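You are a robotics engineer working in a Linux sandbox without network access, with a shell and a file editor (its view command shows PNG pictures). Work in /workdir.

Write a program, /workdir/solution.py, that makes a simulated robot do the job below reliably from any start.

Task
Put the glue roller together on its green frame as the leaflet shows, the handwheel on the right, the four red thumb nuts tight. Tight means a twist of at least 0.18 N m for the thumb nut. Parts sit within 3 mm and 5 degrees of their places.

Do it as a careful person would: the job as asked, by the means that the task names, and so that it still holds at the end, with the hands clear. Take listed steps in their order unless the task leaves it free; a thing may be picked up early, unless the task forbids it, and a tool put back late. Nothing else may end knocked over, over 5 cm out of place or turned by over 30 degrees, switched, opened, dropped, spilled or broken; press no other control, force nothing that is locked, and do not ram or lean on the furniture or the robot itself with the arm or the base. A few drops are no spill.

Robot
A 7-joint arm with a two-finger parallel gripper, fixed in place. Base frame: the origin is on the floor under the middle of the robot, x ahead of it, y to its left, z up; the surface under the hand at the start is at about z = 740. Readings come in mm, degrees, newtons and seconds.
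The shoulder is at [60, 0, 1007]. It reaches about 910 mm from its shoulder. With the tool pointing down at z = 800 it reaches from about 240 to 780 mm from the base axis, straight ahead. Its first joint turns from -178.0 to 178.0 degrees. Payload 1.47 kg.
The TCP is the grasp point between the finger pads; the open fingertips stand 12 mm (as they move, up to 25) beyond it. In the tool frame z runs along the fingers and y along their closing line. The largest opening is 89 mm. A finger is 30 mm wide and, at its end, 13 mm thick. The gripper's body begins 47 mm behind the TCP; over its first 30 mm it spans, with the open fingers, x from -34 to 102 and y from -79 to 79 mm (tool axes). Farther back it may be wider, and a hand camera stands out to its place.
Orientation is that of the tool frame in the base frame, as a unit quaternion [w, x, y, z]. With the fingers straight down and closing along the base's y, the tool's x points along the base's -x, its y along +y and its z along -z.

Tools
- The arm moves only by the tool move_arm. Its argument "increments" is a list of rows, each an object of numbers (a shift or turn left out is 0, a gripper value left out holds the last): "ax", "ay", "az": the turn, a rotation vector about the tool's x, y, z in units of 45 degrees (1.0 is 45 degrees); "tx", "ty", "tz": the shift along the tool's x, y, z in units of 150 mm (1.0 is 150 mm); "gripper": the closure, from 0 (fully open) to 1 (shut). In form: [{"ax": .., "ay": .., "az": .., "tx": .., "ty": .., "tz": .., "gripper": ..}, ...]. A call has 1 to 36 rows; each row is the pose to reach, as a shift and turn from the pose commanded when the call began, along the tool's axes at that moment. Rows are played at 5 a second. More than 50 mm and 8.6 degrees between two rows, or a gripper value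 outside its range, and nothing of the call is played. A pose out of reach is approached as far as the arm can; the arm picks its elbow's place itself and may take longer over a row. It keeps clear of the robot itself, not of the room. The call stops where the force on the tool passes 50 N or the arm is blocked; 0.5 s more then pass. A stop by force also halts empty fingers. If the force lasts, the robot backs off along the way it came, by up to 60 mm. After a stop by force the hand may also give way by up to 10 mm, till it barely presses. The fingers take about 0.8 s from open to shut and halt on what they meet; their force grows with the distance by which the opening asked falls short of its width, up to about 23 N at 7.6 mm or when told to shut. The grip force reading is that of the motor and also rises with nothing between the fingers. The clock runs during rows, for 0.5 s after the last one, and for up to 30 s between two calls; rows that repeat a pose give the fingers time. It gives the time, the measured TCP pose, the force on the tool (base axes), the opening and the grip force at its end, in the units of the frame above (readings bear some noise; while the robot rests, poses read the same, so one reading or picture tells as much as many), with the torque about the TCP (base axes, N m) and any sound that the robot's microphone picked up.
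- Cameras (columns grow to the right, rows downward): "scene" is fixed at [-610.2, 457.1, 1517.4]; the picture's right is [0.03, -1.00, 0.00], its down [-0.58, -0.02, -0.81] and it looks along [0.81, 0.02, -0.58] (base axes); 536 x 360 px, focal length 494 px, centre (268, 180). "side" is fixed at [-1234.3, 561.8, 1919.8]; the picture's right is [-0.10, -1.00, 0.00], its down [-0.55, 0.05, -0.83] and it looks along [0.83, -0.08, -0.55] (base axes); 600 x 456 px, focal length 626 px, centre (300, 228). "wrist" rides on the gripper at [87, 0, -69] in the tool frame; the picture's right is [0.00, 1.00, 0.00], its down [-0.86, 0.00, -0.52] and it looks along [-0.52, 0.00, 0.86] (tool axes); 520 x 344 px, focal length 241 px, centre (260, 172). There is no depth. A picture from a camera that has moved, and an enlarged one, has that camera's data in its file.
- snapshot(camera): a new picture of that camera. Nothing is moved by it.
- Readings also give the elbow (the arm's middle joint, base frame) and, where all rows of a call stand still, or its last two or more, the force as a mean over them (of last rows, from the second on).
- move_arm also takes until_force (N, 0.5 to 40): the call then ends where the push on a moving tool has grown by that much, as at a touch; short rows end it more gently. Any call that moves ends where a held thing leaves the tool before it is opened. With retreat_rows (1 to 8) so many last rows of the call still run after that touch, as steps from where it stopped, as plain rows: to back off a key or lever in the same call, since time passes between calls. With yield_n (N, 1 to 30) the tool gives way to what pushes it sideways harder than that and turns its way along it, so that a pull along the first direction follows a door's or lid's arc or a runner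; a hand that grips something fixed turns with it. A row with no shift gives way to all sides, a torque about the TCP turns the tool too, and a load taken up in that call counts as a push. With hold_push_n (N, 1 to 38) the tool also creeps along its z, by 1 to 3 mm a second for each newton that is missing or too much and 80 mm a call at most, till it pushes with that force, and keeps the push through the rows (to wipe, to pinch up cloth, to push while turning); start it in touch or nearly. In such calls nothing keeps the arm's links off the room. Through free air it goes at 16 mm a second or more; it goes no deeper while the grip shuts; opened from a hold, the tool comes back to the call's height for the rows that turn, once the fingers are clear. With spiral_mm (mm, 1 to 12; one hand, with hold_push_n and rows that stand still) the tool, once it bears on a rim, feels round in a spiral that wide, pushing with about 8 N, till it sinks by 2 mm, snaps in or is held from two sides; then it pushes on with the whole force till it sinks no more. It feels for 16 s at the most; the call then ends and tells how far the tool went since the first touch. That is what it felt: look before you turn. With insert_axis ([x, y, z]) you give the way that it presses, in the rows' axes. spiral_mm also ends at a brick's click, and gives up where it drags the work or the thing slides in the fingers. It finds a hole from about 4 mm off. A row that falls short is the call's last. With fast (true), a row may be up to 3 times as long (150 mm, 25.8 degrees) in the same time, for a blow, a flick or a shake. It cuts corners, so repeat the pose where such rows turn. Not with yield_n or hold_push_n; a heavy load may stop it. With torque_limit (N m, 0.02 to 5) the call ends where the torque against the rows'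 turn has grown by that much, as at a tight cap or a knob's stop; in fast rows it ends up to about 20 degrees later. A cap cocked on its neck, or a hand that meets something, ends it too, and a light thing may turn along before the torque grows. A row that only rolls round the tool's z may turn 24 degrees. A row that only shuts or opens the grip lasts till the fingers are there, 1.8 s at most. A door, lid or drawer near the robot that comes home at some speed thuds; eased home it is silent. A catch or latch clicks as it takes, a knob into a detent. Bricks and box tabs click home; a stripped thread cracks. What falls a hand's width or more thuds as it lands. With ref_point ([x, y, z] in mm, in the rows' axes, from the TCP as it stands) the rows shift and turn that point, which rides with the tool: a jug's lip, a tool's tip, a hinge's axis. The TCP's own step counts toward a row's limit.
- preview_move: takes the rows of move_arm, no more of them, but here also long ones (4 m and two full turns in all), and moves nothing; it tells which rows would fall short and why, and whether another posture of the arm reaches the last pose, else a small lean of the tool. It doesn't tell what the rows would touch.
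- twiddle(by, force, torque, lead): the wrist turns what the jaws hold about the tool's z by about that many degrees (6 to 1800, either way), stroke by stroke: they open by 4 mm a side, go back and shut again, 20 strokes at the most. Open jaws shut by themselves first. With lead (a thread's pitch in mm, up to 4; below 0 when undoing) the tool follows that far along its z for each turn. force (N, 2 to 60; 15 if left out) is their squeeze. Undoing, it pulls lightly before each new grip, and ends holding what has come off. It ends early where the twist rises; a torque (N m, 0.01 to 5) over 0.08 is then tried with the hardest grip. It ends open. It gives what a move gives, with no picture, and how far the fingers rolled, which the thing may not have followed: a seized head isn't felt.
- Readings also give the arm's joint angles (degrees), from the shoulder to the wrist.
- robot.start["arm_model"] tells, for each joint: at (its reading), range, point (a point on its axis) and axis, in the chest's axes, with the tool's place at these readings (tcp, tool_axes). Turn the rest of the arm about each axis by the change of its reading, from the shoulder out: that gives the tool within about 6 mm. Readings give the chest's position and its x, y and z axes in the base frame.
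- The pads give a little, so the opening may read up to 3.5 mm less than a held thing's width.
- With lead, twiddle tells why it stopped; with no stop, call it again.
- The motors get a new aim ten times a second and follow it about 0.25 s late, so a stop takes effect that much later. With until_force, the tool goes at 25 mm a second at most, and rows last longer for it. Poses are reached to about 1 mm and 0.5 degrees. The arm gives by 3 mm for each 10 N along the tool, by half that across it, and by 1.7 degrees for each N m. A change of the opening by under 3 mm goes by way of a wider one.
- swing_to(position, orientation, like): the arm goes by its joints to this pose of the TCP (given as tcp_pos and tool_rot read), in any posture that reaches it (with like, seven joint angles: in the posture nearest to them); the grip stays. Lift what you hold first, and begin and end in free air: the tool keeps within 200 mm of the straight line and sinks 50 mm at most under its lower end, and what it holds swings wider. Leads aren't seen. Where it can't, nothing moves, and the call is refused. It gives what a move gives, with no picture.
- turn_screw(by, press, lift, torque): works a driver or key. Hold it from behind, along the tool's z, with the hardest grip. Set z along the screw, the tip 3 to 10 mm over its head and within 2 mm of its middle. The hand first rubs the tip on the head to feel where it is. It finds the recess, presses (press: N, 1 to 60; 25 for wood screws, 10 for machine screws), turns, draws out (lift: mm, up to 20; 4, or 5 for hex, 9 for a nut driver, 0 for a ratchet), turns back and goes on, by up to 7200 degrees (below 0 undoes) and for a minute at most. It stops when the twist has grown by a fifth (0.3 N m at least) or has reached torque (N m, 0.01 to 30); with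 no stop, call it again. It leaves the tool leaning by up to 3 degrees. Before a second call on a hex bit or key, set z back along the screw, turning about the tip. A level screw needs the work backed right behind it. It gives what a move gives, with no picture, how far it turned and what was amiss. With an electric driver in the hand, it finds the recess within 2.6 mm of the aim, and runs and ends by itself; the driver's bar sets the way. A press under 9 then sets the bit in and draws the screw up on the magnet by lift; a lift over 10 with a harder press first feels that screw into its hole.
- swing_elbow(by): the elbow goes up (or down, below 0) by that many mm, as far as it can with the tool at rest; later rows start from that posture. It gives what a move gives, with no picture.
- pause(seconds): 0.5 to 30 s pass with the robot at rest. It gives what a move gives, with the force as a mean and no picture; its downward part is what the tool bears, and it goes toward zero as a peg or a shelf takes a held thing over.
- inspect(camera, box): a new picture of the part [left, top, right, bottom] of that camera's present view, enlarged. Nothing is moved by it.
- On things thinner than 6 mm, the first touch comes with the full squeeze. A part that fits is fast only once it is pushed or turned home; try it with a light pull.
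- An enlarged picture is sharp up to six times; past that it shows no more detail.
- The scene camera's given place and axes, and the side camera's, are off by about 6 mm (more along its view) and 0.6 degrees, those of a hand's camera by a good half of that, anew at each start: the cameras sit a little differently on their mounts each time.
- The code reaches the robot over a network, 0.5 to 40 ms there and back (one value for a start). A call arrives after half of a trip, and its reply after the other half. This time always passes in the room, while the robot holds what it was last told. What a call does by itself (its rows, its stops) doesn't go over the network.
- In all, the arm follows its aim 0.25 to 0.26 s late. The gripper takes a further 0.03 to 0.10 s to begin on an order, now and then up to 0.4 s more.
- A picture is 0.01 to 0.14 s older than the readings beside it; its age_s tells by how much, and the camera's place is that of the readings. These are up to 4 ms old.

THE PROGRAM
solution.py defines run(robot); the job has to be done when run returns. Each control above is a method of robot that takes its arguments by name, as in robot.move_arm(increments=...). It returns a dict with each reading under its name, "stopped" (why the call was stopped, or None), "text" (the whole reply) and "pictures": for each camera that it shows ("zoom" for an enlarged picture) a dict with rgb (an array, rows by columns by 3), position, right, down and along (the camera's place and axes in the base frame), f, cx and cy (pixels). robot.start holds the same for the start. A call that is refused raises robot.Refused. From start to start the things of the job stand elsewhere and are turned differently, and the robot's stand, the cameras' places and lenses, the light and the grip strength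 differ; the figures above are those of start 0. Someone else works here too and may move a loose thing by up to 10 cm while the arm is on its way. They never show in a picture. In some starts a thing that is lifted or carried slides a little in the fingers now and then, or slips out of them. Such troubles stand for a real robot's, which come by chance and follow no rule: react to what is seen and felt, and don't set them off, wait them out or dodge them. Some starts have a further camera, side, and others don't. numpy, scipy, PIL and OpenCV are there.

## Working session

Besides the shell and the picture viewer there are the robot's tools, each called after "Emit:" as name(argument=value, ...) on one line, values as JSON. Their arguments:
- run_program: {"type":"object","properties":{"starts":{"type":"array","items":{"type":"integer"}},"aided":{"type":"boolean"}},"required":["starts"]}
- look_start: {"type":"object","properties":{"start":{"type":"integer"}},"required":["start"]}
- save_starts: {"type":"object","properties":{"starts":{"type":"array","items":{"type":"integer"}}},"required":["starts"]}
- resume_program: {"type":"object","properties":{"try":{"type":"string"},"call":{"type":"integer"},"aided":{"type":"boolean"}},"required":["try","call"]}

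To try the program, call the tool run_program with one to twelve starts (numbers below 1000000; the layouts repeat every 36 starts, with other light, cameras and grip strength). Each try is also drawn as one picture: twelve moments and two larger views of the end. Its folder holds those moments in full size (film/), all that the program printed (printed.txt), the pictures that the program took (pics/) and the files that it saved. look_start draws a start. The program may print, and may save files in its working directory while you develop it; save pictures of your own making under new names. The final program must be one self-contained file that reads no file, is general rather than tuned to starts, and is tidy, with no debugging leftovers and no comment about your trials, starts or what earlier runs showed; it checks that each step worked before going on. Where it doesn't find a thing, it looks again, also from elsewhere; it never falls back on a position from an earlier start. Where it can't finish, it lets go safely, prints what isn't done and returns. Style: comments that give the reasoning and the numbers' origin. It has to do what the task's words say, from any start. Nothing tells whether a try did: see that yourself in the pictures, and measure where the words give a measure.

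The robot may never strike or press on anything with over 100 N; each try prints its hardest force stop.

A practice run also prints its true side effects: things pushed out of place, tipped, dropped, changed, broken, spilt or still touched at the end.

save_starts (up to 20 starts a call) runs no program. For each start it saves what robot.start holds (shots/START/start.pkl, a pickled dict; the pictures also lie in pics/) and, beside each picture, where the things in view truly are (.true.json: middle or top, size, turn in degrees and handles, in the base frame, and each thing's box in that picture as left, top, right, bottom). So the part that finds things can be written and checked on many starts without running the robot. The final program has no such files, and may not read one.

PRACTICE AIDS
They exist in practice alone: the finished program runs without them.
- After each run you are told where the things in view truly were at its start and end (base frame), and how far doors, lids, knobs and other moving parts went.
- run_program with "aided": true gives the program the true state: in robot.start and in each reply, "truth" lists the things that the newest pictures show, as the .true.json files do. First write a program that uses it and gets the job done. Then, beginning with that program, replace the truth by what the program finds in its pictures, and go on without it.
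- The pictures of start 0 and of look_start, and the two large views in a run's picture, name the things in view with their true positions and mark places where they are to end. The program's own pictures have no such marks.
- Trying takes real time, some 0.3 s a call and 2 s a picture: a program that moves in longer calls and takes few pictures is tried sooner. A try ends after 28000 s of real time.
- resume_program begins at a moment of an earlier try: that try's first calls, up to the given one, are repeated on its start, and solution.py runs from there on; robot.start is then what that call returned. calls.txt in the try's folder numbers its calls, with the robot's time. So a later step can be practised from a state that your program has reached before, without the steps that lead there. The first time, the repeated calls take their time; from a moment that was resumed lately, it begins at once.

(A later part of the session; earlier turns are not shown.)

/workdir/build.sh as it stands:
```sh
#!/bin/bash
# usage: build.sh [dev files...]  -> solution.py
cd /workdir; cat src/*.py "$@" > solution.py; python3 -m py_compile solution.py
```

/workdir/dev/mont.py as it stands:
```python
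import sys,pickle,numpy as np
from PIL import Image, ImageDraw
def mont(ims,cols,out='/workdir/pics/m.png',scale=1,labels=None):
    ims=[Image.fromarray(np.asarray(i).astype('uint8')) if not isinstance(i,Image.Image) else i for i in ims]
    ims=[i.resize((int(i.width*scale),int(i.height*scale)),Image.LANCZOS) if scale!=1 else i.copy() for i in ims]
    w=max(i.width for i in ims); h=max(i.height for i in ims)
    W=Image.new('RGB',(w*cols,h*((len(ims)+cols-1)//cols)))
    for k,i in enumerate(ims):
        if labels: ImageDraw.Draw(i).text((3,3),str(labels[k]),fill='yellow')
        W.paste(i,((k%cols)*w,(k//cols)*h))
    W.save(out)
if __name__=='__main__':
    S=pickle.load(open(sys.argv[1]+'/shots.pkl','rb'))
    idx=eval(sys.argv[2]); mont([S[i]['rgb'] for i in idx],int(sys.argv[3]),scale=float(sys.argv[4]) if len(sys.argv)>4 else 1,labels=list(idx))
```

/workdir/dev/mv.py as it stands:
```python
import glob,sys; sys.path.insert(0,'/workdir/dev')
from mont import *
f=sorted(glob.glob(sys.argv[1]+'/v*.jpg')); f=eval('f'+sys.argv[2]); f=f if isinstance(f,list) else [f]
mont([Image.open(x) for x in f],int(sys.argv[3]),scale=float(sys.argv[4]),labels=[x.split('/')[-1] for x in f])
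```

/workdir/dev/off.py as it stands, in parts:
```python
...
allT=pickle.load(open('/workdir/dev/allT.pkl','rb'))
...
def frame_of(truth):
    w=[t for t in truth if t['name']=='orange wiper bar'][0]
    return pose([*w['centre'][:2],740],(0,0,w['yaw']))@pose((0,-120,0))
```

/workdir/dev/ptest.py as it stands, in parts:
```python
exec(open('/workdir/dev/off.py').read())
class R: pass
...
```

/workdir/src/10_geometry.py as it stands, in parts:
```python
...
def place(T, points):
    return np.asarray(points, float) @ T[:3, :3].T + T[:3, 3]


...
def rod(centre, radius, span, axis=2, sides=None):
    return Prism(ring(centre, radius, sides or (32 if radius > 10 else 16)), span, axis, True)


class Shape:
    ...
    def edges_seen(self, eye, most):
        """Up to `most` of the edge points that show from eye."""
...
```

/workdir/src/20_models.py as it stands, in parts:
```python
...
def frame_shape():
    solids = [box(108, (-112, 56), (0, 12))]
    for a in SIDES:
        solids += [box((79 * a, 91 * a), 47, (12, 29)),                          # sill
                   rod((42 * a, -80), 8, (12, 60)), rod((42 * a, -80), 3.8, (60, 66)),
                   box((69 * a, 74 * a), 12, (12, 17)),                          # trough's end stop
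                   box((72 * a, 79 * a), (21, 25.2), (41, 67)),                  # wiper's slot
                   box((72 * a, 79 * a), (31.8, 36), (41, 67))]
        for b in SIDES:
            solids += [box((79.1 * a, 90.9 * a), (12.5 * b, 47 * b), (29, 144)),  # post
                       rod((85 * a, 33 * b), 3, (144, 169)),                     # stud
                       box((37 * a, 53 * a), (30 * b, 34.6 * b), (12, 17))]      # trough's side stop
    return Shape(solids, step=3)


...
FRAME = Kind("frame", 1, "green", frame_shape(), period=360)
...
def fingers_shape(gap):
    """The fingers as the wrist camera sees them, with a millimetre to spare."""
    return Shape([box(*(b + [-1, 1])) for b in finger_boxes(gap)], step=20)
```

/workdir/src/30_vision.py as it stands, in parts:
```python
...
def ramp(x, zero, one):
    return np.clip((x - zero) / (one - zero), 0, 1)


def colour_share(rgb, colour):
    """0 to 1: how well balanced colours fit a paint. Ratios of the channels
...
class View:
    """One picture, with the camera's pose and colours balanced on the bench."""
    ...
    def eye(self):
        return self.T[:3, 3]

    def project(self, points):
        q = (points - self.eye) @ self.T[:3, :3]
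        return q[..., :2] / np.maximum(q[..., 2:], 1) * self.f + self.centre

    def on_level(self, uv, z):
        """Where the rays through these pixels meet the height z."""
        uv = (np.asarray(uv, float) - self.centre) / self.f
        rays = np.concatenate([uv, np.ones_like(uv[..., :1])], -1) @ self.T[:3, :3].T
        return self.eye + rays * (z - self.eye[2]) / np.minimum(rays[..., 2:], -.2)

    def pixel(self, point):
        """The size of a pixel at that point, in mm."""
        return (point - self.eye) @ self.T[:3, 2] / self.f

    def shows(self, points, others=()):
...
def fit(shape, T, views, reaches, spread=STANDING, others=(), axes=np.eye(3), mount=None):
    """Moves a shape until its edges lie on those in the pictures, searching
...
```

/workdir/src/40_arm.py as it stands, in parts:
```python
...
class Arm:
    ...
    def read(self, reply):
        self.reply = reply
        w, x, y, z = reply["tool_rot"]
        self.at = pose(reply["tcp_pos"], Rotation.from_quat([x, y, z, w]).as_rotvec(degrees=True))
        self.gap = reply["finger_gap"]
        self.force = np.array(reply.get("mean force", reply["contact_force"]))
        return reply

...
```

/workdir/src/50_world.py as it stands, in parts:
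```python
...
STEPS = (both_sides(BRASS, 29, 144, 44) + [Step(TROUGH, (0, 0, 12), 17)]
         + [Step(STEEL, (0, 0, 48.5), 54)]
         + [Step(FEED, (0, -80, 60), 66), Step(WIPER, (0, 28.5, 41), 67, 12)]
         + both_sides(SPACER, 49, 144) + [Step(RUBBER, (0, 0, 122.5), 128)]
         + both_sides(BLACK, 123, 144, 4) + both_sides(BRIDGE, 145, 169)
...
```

View /workdir/pics/m.png

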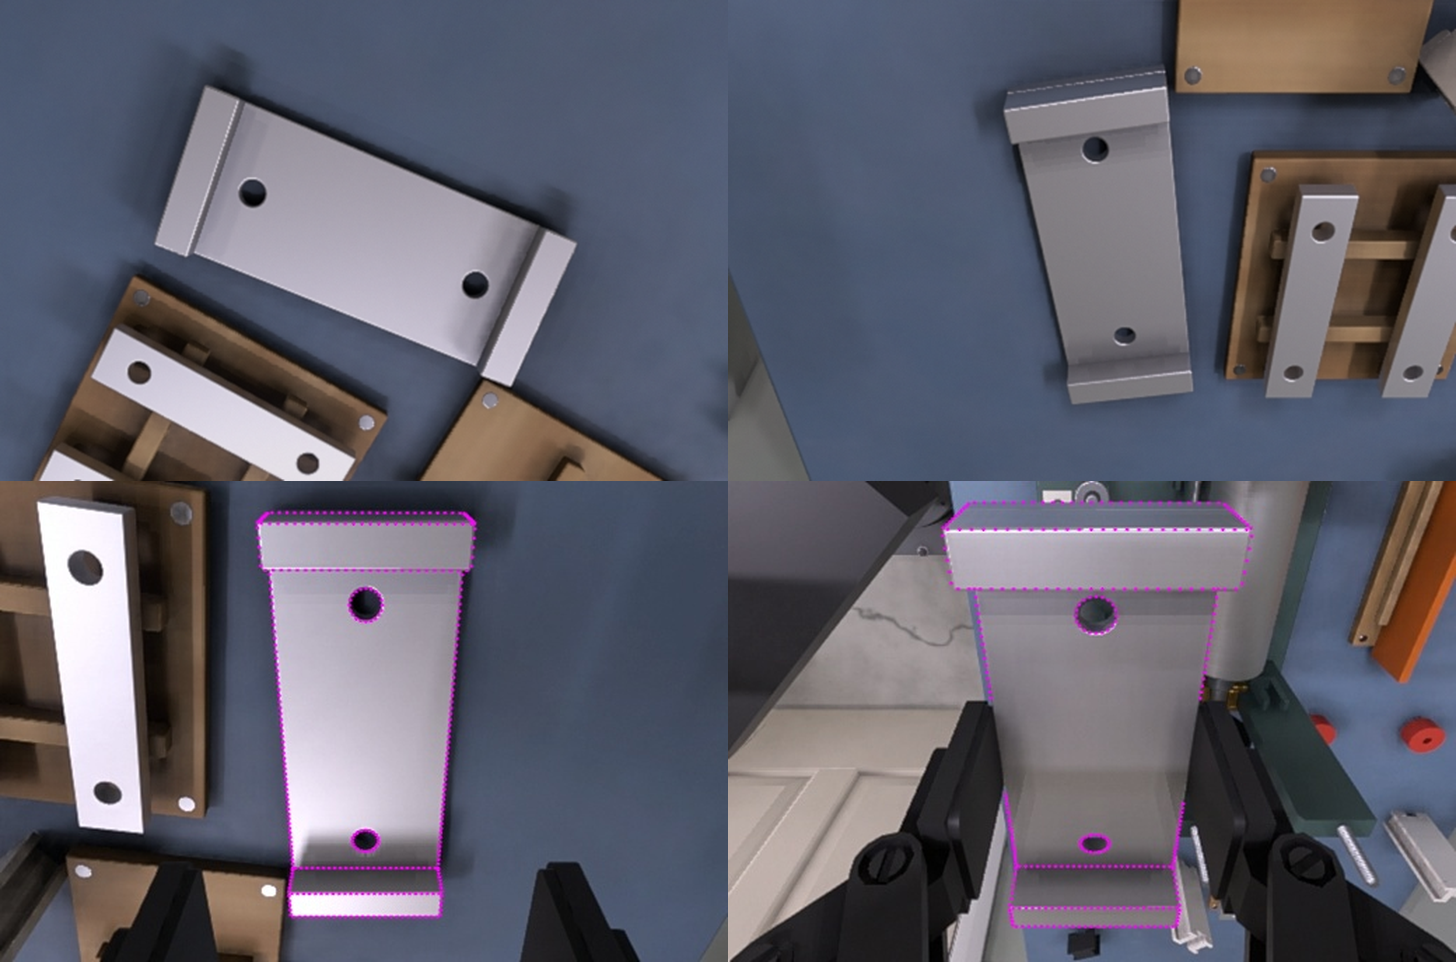

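```bash
cd /workdir; cat > dev/e8.py <<'E'
def run(robot):
    ims=[]
    for cam,box in [('wrist',[170,0,350,120]),('wrist',[170,200,350,320])]:
        ims.append(robot.inspect(camera=cam,box=box)['pictures']['zoom']['rgb'])
    p=robot.snapshot(camera='scene')['pictures']['scene']; v=View(p); u=v.project(np.array([255,283,806.]))
    ims.append(robot.inspect(camera='scene',box=[u[0]-45,u[1]-30,u[0]+45,u[1]+30])['pictures']['zoom']['rgb'][:344,:520])
    ims.append(robot.snapshot(camera='wrist')['pictures']['wrist']['rgb'])
    cv2.imwrite('v.jpg',np.vstack([np.hstack(ims[:2]),np.hstack(ims[2:])])[...,::-1])
E
./build.sh dev/hook.py dev/e8.py
```

```text
(no output)
```

Emit:
resume_program(try="runs/014_start1", call=195)

```text
start 1: the program ran to its end; ended at 418 s after 5 calls; force stops 0; side effects: gr table is still touched; picture: runs/015_start1/film.png
truly, at the start (base frame, mm): steel glue roller middle [65.0, 472.0, 778.0], turned -45.0 degrees; rubber roller middle [117.0, 541.0, 778.0], turned -45.0 degrees; glue trough middle [212.0, 562.0, 754.0], turned -36.0 degrees; feed table middle [699.0, 75.0, 750.0], turned -127.0 degrees; orange wiper bar middle [396.0, 424.0, 765.0], turned -45.0 degrees; brass bearing block middle [453.0, 210.0, 750.0], turned -136.0 degrees; white spacer block middle [559.0, 106.0, 777.0], turned -92.0 degrees; black bearing block middle [139.0, 331.0, 751.0], turned -154.0 degrees; bridge bar middle [619.0, 173.0, 761.0], turned -45.0 degrees; brass bearing block middle [211.0, 434.0, 750.0], turned 51.0 degrees; white spacer block middle [652.0, 304.0, 777.0], turned 128.0 degrees; black bearing block middle [586.0, -63.0, 751.0], turned 160.0 degrees; bridge bar middle [654.0, 138.0, 761.0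], turned -45.0 degrees; thumb nut middle [421.0, 120.0, 748.0], turned 54.0 degrees; thumb nut middle [526.0, 215.0, 748.0], turned -119.0 degrees; thumb nut middle [546.0, 361.0, 748.0], turned 152.0 degrees
truly, at the end (base frame, mm): steel glue roller middle [320.0, 331.0, 789.0], turned -45.0 degrees; rubber roller middle [117.0, 541.0, 778.0], turned -45.0 degrees; glue trough middle [312.0, 339.0, 766.0], turned -45.0 degrees; feed table middle [255.0, 284.0, 816.0], turned -45.0 degrees; orange wiper bar middle [396.0, 424.0, 765.0], turned -45.0 degrees; brass bearing block middle [251.0, 399.0, 780.0], turned -46.0 degrees; white spacer block middle [559.0, 106.0, 777.0], turned -92.0 degrees; black bearing block middle [139.0, 331.0, 751.0], turned -154.0 degrees; bridge bar middle [619.0, 173.0, 761.0], turned -45.0 degrees; brass bearing block middle [371.0, 279.0, 780.0], turned 135.0 degrees; white spacer block middle [652.0, 304.0, 777.0], turned 128.0 degrees; black bearing block middle [586.0, -63.0, 751.0], turned 160.0 degrees; bridge bar middle [654.0, 138.0, 761.0], turned -45.0 degrees; thumb nut middle [421.0, 120.0, 748.0], turned 54.0 degrees; thumb nut middle [526.0, 215.0, 748.0], turned -119.0 degrees; thumb nut middle [546.0, 361.0, 748.0], turned 152.0 degrees
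```

View /workdir/runs/015_start1/v.jpg

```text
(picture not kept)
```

```bash
cd /workdir; cat > /tmp/c.py <<'E'
exec(open('/workdir/dev/off.py').read())
F,out=pickle.load(open(f'runs/011_start1/cal.pkl','rb')); V=[]
for tag,d,at,gap in out:
    v=View.__new__(View); v.__dict__.update(d); v.fingers=[(fingers_shape(round(gap)),at)]; V.append(v)
T,M=fit(FRAME.shape,F,V,(8,6,5,4,3,2,2,1.5,1,1,.7,.7),(20,20,10,.05,.05,20),mount=np.eye(4))
ims=[]
for c in [(42,-80,63),(-42,-80,63),(75,28,60),(-75,28,60)]:
    P=place(T,c); n=0
    for v in sorted(V,key=lambda v:abs((v.eye-P)[2])/norm(v.eye-P)):
        if v.shows(P[None]+[0,0,12],[(FRAME.shape,T)]).all() and n<4:
            u=v.project(P); r=28/v.pixel(P); n+=1; s=180/r
            A=np.array([[s,0,180-s*u[0]],[0,s,180-s*u[1]]]); im=cv2.warpAffine(np.clip(v.rgb*1.5,0,255).astype('uint8'),A,(360,360),flags=cv2.INTER_CUBIC)
            sh=FRAME.shape; Q=place(T,sh.points[sh.edges_seen(place(inv(T),v.eye),9000)])
            for q in v.project(Q)@A[:,:2].T+A[:,2]: cv2.circle(im,(int(q[0]),int(q[1])),1,(255,0,255),-1)
            ims.append(im)
mont(ims,4)
E
python /tmp/c.py
```

```text
(no output)
```

View /workdir/pics/m.png

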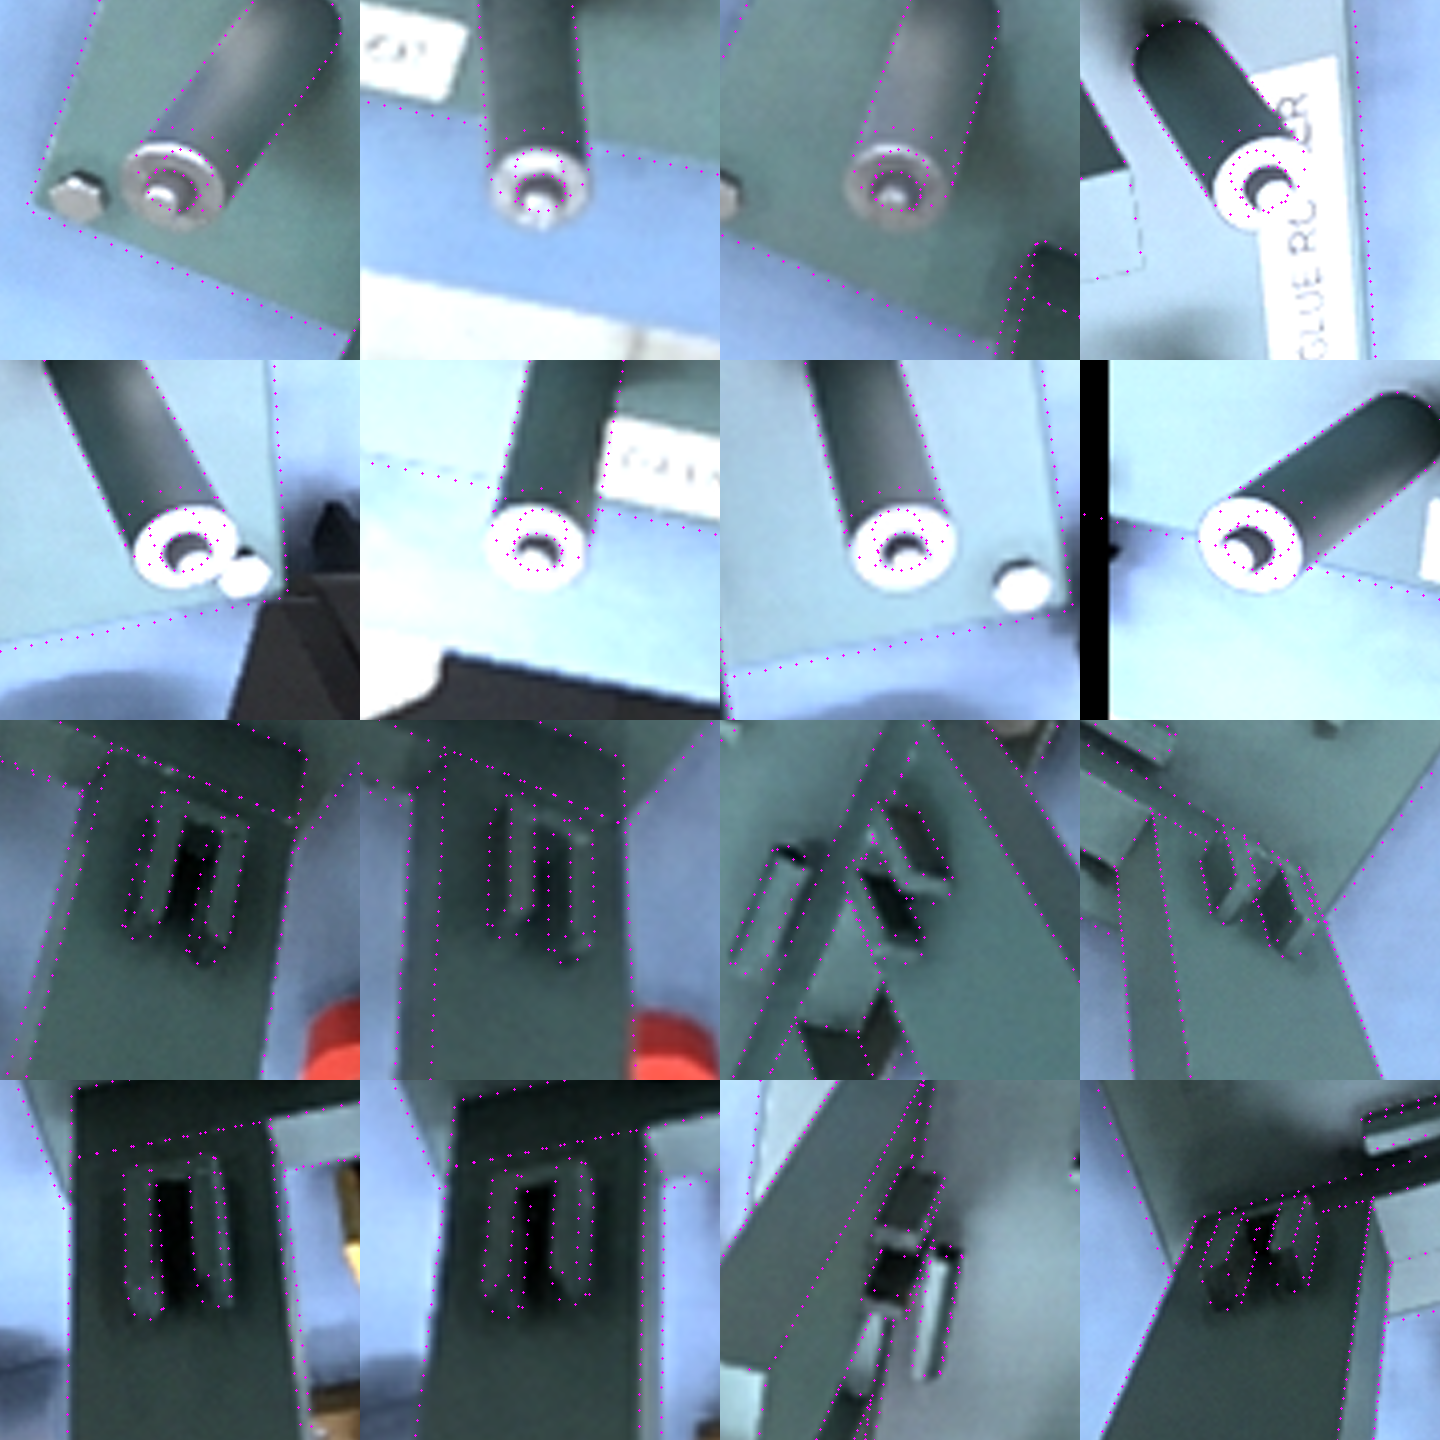

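```bash
cd /workdir; python - <<'E'
p='src/20_models.py'; s=open(p).read()
s=s.replace("rod((42 * a, -80), 8, (12, 60)), rod((42 * a, -80), 3.8, (60, 66)),","rod((42 * a, -80), 8, (12, 64)), rod((42 * a, -80), 9, (64, 66)),\n                   rod((42 * a, -80), 3.8, (66, 71.5)),                          # column, cap and pin")
open(p,'w').write(s)
p='src/50_world.py'; s=open(p).read()
s=s.replace("(0, -80, 60), 66)","(0, -80, 66), 72)").replace("(0, 0, 48.5), 54","(0, 0, 49), 54").replace("(0, 0, 122.5), 128","(0, 0, 123), 128")
open(p,'w').write(s)
E
./build.sh dev/hook.py dev/e7.py
```

```text
(no output)
```

Emit:
run_program(starts=[1], aided=true)

```text
start 1: the program ran to its end; ended at 1581 s after 541 calls; force stops 0; side effects: none; picture: runs/016_start1/film.png
truly, at the start (base frame, mm): steel glue roller middle [65.0, 472.0, 778.0], turned -45.0 degrees; rubber roller middle [117.0, 541.0, 778.0], turned -45.0 degrees; glue trough middle [212.0, 562.0, 754.0], turned -36.0 degrees; feed table middle [699.0, 75.0, 750.0], turned -127.0 degrees; orange wiper bar middle [396.0, 424.0, 765.0], turned -45.0 degrees; brass bearing block middle [453.0, 210.0, 750.0], turned -136.0 degrees; white spacer block middle [559.0, 106.0, 777.0], turned -92.0 degrees; black bearing block middle [139.0, 331.0, 751.0], turned -154.0 degrees; bridge bar middle [619.0, 173.0, 761.0], turned -45.0 degrees; brass bearing block middle [211.0, 434.0, 750.0], turned 51.0 degrees; white spacer block middle [652.0, 304.0, 777.0], turned 128.0 degrees; black bearing block middle [586.0, -63.0, 751.0], turned 160.0 degrees; bridge bar middle [654.0, 138.0, 761.0], turned -45.0 degrees; thumb nut middle [421.0, 120.0, 748.0], turned 54.0 degrees; thumb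 nut middle [526.0, 215.0, 748.0], turned -119.0 degrees; thumb nut middle [546.0, 361.0, 748.0], turned 152.0 degrees
truly, at the end (base frame, mm): steel glue roller middle [320.0, 330.0, 789.0], turned -45.0 degrees; rubber roller middle [312.0, 339.0, 863.0], turned 135.0 degrees; glue trough middle [312.0, 339.0, 766.0], turned -45.0 degrees; feed table middle [255.0, 284.0, 816.0], turned -45.0 degrees; orange wiper bar middle [332.0, 359.0, 803.0], turned -45.0 degrees; brass bearing block middle [251.0, 399.0, 780.0], turned -46.0 degrees; white spacer block middle [251.0, 399.0, 827.0], turned -45.0 degrees; black bearing block middle [251.0, 399.0, 874.0], turned -45.0 degrees; bridge bar middle [252.0, 398.0, 889.0], turned -45.0 degrees; brass bearing block middle [371.0, 279.0, 780.0], turned 135.0 degrees; white spacer block middle [371.0, 279.0, 827.0], turned 135.0 degrees; black bearing block middle [372.0, 279.0, 874.0], turned 135.0 degrees; bridge bar middle [372.0, 279.0, 890.0], turned 135.0 degrees; thumb nut middle [228.0, 376.0, 902.0], turned 119.0 degrees; thumb nut middle [274.0, 423.0, 902.0], turned 127.0 degrees; thumb nut middle [348.0, 256.0, 902.0], turned 127.0 degrees
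d: 184.0', 'strokes: 4', 'stopped: the twist at the wrist rose to the torque asked for']
 seated [-0.1, -0.1, -1.2, -0.8, 0.9, -0.9] 0.91
== thumb nut seen [-0.5, 0.1, -0.0, 0.0, -0.0, 0.3] 0.99
   last look [0.2, 0.5, -0.0, 0.0, 0.0, -0.3] 0.98
   in hand [-0.1, -0.3, 0.1, -0.2, 0.2, -0.0] 1.0
   fall 0.0
   down [0.2, 0.6, 4.6, 0.2, 0.1, 0.1] [-0.85  0.42 -0.1 ]
  twiddle None [0.7, -0.1, 1.9, -0.2, 0.8, -30.0] 40.8 ['time: 1252.2', 'contact_force: [0.3, 0.4, 0.0]', 'mean force: [-0.22, 0.03, -0.23]', 'wrist_torque: [-0.01, 0.01, -0.03]', 'gripper_force: 0.0', 'fingers rolled: 930.0', 'strokes: 6']
  twiddle None [0.6, -0.2, -1.9, 0.2, 0.7, -30.7] 40.8 ['time: 1311.7', 'contact_force: [0.4, 0.6, 0.2]', 'mean force: [0.16, 0.03, -0.1]', 'wrist_torque: [0.0, -0.01, 0.02]', 'gripper_force: 0.0', 'fingers rolled: 900.0', 'strokes: 6']
  twiddle it turns too hard, or the strokes slip, at about 0.20 N m [0.8, -0.2, -2.5, 0.7, 0.7, -15.1] 39.8 ['time: 1347.2', 'contact_force: [0.0, -0.1, 0.4]', 'mean force: [-0.15, 0.12, -0.01]', 'wrist_torque: [0.0, -0.03, -0.01]', 'gripper_force: 0.0', 'fingers rolled: 320.0', 'strokes: 4', 'stopped: it turns too hard, or the strokes slip, at about 0.20 N m']
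 seated [-0.1, -0.3, -1.2, -0.9, 0.8, -7.4] 0.97
== thumb nut seen [-0.9, 0.2, -0.0, 0.0, 0.0, -0.5] 0.83
   last look [0.3, -0.2, -0.0, -0.0, 0.0, 0.0] 0.98
   in hand [-0.9, -0.0, -0.5, 0.2, 1.3, -0.0] 1.0
   fall 0.0
   down [-0.9, -0.6, 15.5, -0.0, 0.3, -0.2] [-0.14 -0.14  0.7 ]
   down [-0.7, -0.2, 14.5, -0.0, 0.3, -0.2] [ 0.78 -0.07 -0.8 ]
   down [0.1, 0.3, 4.7, 0.1, 0.2, -0.2] [ 0.92  0.55 -1.33]
  twiddle None [0.9, 0.3, 1.7, 1.9, -0.5, -89.8] 37.9 ['time: 1471.8', 'contact_force: [-0.2, 0.7, -0.3]', 'mean force: [0.02, -0.05, -0.08]', 'wrist_torque: [0.03, 0.01, 0.01]', 'gripper_force: 0.0', 'fingers rolled: 990.0', 'strokes: 7']
  twiddle None [0.2, -0.6, -0.8, 1.3, -0.3, -120.1] 37.9 ['time: 1531.3', 'contact_force: [-0.2, -0.2, 0.0]', 'mean force: [-0.06, 0.12, -0.13]', 'wrist_torque: [0.0, -0.01, -0.02]', 'gripper_force: 0.1', 'fingers rolled: 930.0', 'strokes: 6']
  twiddle the twist at the wrist rose to the torque asked for [0.6, 0.3, -1.8, -0.3, 0.7, -5.7] 38.2 ['time: 1565.8', 'contact_force: [0.2, -0.5, -0.6]', 'mean force: [-0.01, -0.1, -0.01]', 'wrist_torque: [0.02, 0.01, 0.01]', 'gripper_force: 0.0', 'fingers rolled: 235.0', 'strokes: 4', 'stopped: the twist at the wrist rose to the torque asked for']
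 seated [0.1, -0.1, -1.1, -0.8, 0.5, -7.6] 0.99
```

```bash
cd /workdir/runs/016_start1; sed -n '/== feed/,/twiddle the/p' printed.txt | cut -c1-130 | grep -v "last look\|fall 0.0"; python /workdir/dev/mv.py . '[12:]' 6 .52; tail -1 calls.txt
```

```text
== feed table seen [-0.1, 0.5, -0.0, 0.0, -0.0, -0.1] 0.88
   in hand [1.1, -0.3, -0.3, 0.0, 0.3, 0.0] 0.87
   down [0.2, 0.1, -0.2, -0.2, 0.1, 0.1] [ 0.92 -0.64 -0.4 ]
 seated [-0.8, 0.7, -1.6, 0.3, 0.2, -0.1] 0.86
== orange wiper bar seen [0.7, 0.5, -0.0, 0.0, -0.0, 0.0] 0.96
   in hand [0.3, 0.5, -1.9, 0.1, 1.6, -0.0] None
   fall 7.79
   untwisted [-0.05 -0.09 -0.15]
   down [0.0, -0.2, 8.5, -0.1, -0.1, 0.1] [0.17 0.2  0.47]
 seated [-0.5, 0.5, 3.4, 1.2, -0.9, 0.5] 0.9
== white spacer block seen [0.6, 0.4, -0.0, -0.0, 0.0, -0.4] 0.85
   in hand [0.2, 0.2, -0.4, -0.1, -0.2, 0.1] 0.71
   down [0.3, 0.1, 95.9, 0.1, -0.1, 0.0] [ 0.49 -0.64 -0.6 ]
   down [0.0, 0.1, 0.6, 0.1, -0.1, 0.0] [-0.85  0.14  0.  ]
 seated [0.4, -0.4, -0.3, -0.2, 0.1, 0.1] 0.77
== white spacer block seen [-0.3, -0.0, -0.0, -0.0, -0.0, -0.3] 0.87
   in hand [-0.1, 0.8, 0.2, 0.5, 0.9, -0.0] 0.84
   down [0.3, -0.4, 0.6, -0.0, -0.0, -0.1] [-0.85  0.14  0.  ]
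 seated [0.3, 0.5, -0.4, 0.0, 0.0, 0.3] 0.8
== rubber roller seen [0.6, 0.9, -0.0, -0.0, 0.0, 0.0] 0.93
   in hand [-1.0, 0.6, -0.4, -0.0, 0.1, -0.0] 0.87
   down [0.0, -0.4, 0.4, -0.0, -0.2, -0.0] [-0.57  0.14 -2.9 ]
 seated [-0.3, -0.5, -0.6, -0.3, 0.1, -0.0] 0.82
== black bearing block seen [-0.3, 0.1, -0.0, -0.0, 0.0, 0.2] 0.77
   in hand [0.7, 0.4, 0.2, -0.0, -0.2, 0.2] 0.96
   down [-0.6, 0.2, -0.1, -0.1, -0.1, 0.3] [ 0.28 -0.57 -0.4 ]
 seated [0.0, 0.2, -0.8, -0.0, 0.0, -0.1] 0.96
== black bearing block seen [-0.5, 0.5, -0.0, 0.0, 0.0, -0.2] 0.98
   in hand [0.5, 0.8, 0.1, 0.0, -0.3, 0.0] 0.96
   down [-0.0, 0.2, 0.1, 0.1, -0.1, 0.2] [-0.04 -0.96  3.13]
 seated [-0.2, -0.1, -0.6, 0.1, 0.2, 0.2] 0.96
== bridge bar seen [0.1, 0.2, -0.0, 0.0, -0.0, -0.0] 0.99
   in hand [-0.3, 0.6, 0.5, 0.0, -0.6, -0.0] 0.91
   down [0.1, -1.0, -0.8, 0.1, 0.0, 0.1] [-0.43  0.35  0.77]
 seated [0.7, -0.1, -0.8, -0.0, -0.4, 0.2] 0.9
== bridge bar seen [0.7, 0.0, 0.0, 0.0, 0.0, -0.0] 0.97
   in hand [0.6, 0.5, -0.1, 0.0, -0.3, -0.0] 0.73
   down [0.1, -0.6, -0.4, 0.3, -0.0, -0.1] [-0.28 -0.2   0.99]
 seated [-0.5, -0.3, -1.3, 0.1, 0.8, -0.1] 0.92
== thumb nut seen [-0.4, -0.9, -0.0, -0.0, -0.0, -0.5] 1.0
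   in hand [-0.7, 0.8, -0.8, 0.0, 0.3, 0.0] 0.99
   down [-0.8, -0.6, 16.8, -0.3, -0.2, -0.0] [ 0.42 -0.14 -0.4 ]
   down [0.4, 0.1, 5.6, 0.2, -0.2, -0.0] [-1.13  0.14 -0.7 ]
  twiddle None [0.6, -0.2, 2.4, -0.4, -0.8, 129.6] 40.6 ['time: 1043.7', 'contact_force: [0.1, -0.6, 0.3]', 'mean force: [0.08, 0.
  twiddle None [0.7, -0.1, -0.8, -0.4, -0.2, 129.2] 40.6 ['time: 1102.9', 'contact_force: [0.4, -0.1, 0.7]', 'mean force: [0.08, 0
  twiddle the twist at the wrist rose to the torque asked for [0.7, 0.2, -1.3, -0.3, -0.3, -67.7] 40.1 ['time: 1135.1', 'contact_f
541 1581.4 s inspect
```

View /workdir/pics/m.png

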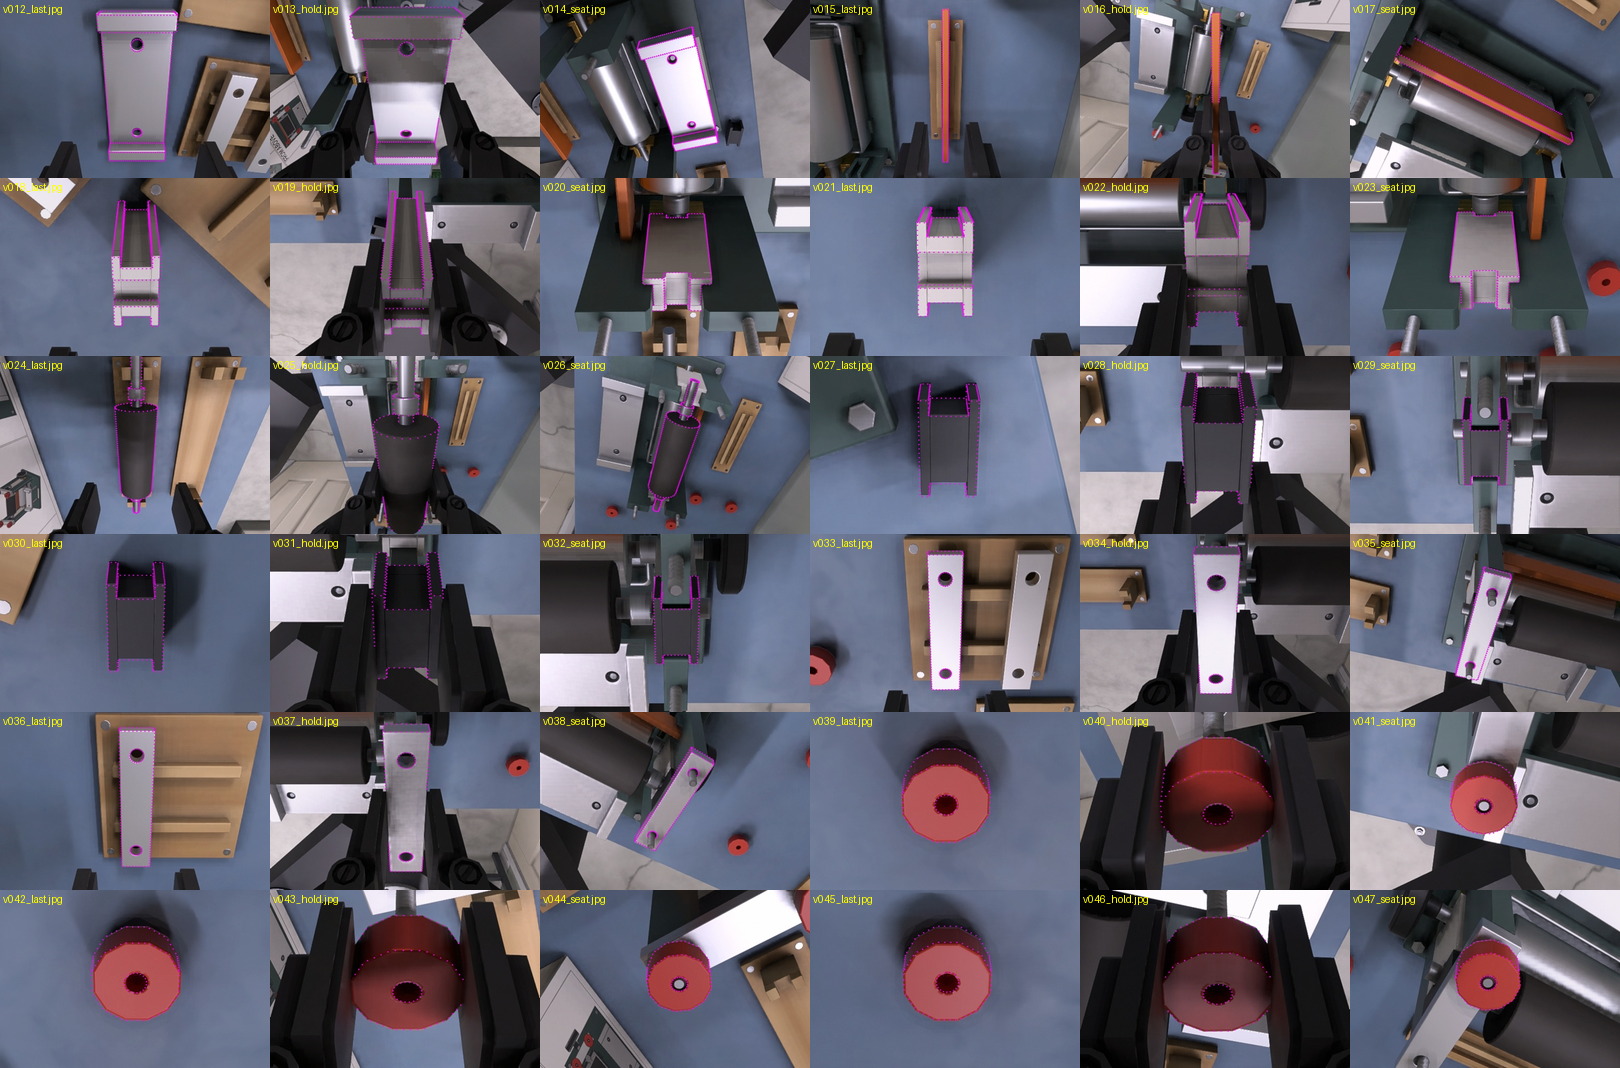

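```bash
cd /workdir
cat > /tmp/f.py <<'E'
exec(open('/workdir/dev/off.py').read())
ims=[];E=[]
for s in range(36):
    st=pickle.load(open(f'shots/{s}/start.pkl','rb')); F=frame_of(allT[s]); row=[]
    for cam in ('scene','side'):
        if cam not in st['pictures']: continue
        v=View(st['pictures'][cam]); rgb=cv2.GaussianBlur(v.rgb,(0,0),.8)
        green=colour_share(rgb,'green')*ramp(rgb.mean(-1),105,85); blue=colour_share(rgb,'bench')
        uv=np.dstack(np.meshgrid(*map(np.arange,v.size))); P=v.on_level(uv,790); r=norm(P[...,:2],axis=2)
        ok=(r>300)&(r<950)
        s1=70/v.pixel(np.array([500,0,790.]))
        g=cv2.GaussianBlur((green*ok).astype('f4'),(0,0),s1); b=cv2.GaussianBlur(blue.astype('f4'),(0,0),2*s1)
        sc=g*np.minimum(b,.3); i=np.unravel_index(sc.argmax(),sc.shape)
        e=place(inv(F),P[i])[:2]; row.append((e.round().astype(int).tolist(),round(float(sc.max()),3)))
        if cam=='scene' and s%3==0: ims.append(np.dstack([green*ok*255,rgb.mean(-1),blue*255]))
    print(s,row,place(inv(F),st['tcp_pos']).round(),place(inv(F),[0,0,0])[:2].round())
mont(ims,4,scale=.6)
E
python /tmp/f.py
```

```text
0 [([-18, -37], 0.163), ([-27, -51], 0.182)] [-23. -64. 344.] [  70. -461.]
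1 [([-15, -21], 0.16), ([10, -13], 0.082)] [-46. -90. 418.] [  20. -460.]
2 [([0, -19], 0.103), ([-31, -20], 0.162)] [-162. -272.  421.] [ 120. -610.]
3 [([-22, -33], 0.142), ([-5, -30], 0.18)] [ 392. -169.  374.] [ 170. -510.]
4 [([-24, -45], 0.154), ([-14, -20], 0.178)] [ -55. -150.  345.] [  20. -560.]
5 [([-21, -33], 0.158), ([-16, 6], 0.117)] [180. -46. 398.] [  70. -560.]
6 [([-4, -29], 0.153), ([-19, -30], 0.144)] [380. -34. 320.] [ 170. -460.]
7 [([-19, -34], 0.155), ([-9, -40], 0.154)] [ 120. -108.  356.] [  20. -560.]
8 [([-19, -24], 0.171), ([-8, -34], 0.171)] [-126. -104.  396.] [ 170. -460.]
9 [([-19, -43], 0.164), ([-41, -33], 0.206)] [264. -73. 392.] [  70. -510.]
10 [([-26, -53], 0.161), ([-239, -246], 0.116)] [ -0. -51. 341.] [ 120. -460.]
11 [([-38, -25], 0.152), ([-25, -29], 0.169)] [ 354. -319.  370.] [  70. -610.]
12 [([-22, -9], 0.162), ([-4, -38], 0.152)] [ 410. -200.  404.] [ 170. -510.]
13 [([33, -30], 0.097), ([-35, -18], 0.196)] [-157. -152.  371.] [ -30. -510.]
14 [([-10, -38], 0.149), ([-28, -14], 0.19)] [ 448. -239.  383.] [  70. -510.]
15 [([-32, -32], 0.126), ([29, -7], 0.067)] [285. -53. 404.] [ 120. -560.]
16 [([-20, -16], 0.171), ([-4, -12], 0.147)] [125.  -7. 384.] [ 420. -410.]
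17 [([-32, -52], 0.18), ([-21, -39], 0.196)] [ 228. -111.  412.] [ 170. -510.]
18 [([-41, -20], 0.156), ([-28, -28], 0.172)] [ 387. -178.  407.] [ -30. -460.]
19 [([23, -40], 0.137), ([-34, -39], 0.166)] [-221. -203.  383.] [ -30. -610.]
20 [([-47, -33], 0.191), ([-12, -5], 0.065)] [ 365. -154.  338.] [ 120. -460.]
21 [([36, -40], 0.093), ([-25, -34], 0.19)] [-99. -81. 364.] [ -30. -460.]
22 [([-27, -45], 0.179), ([-20, -13], 0.108)] [ 357. -183.  380.] [ -30. -460.]
23 [([1, -22], 0.178), ([-40, -23], 0.203)] [ 72. -20. 327.] [ -30. -510.]
24 [([-9, -22], 0.133), ([-1, -32], 0.147)] [ 402. -217.  420.] [  70. -461.]
25 [([3, -24], 0.136), ([-14, -33], 0.141)] [ -65. -274.  415.] [ 270. -560.]
26 [([-20, -34], 0.191), ([1, -28], 0.138)] [ 175. -233.  414.] [  70. -610.]
27 [([-27, -23], 0.162), ([-22, -31], 0.147)] [285. -20. 367.] [ 120. -510.]
28 [([11, -8], 0.078), ([-54, -41], 0.203)] [-197. -127.  394.] [ 120. -510.]
29 [([-42, -26], 0.197), ([-15, -37], 0.17)] [ 259. -163.  394.] [ 120. -510.]
30 [([-31, -55], 0.176), ([-34, -20], 0.216)] [ 89. -28. 364.] [ 170. -510.]
31 [([-36, 4], 0.211), ([-27, -43], 0.181)] [-181. -193.  396.] [  20. -610.]
32 [([-1, -35], 0.154), ([-4, -41], 0.16)] [ 147. -112.  415.] [ -30. -510.]
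33 [([-9, -10], 0.144), ([-4, -28], 0.133)] [ -32. -234.  370.] [ 320. -510.]
34 [([-23, -25], 0.174), ([-3, -8], 0.079)] [179. -10. 355.] [  70. -461.]
35 [([-25, -25], 0.163), ([-21, -22], 0.166)] [ 323. -200.  411.] [ 170. -560.]
```

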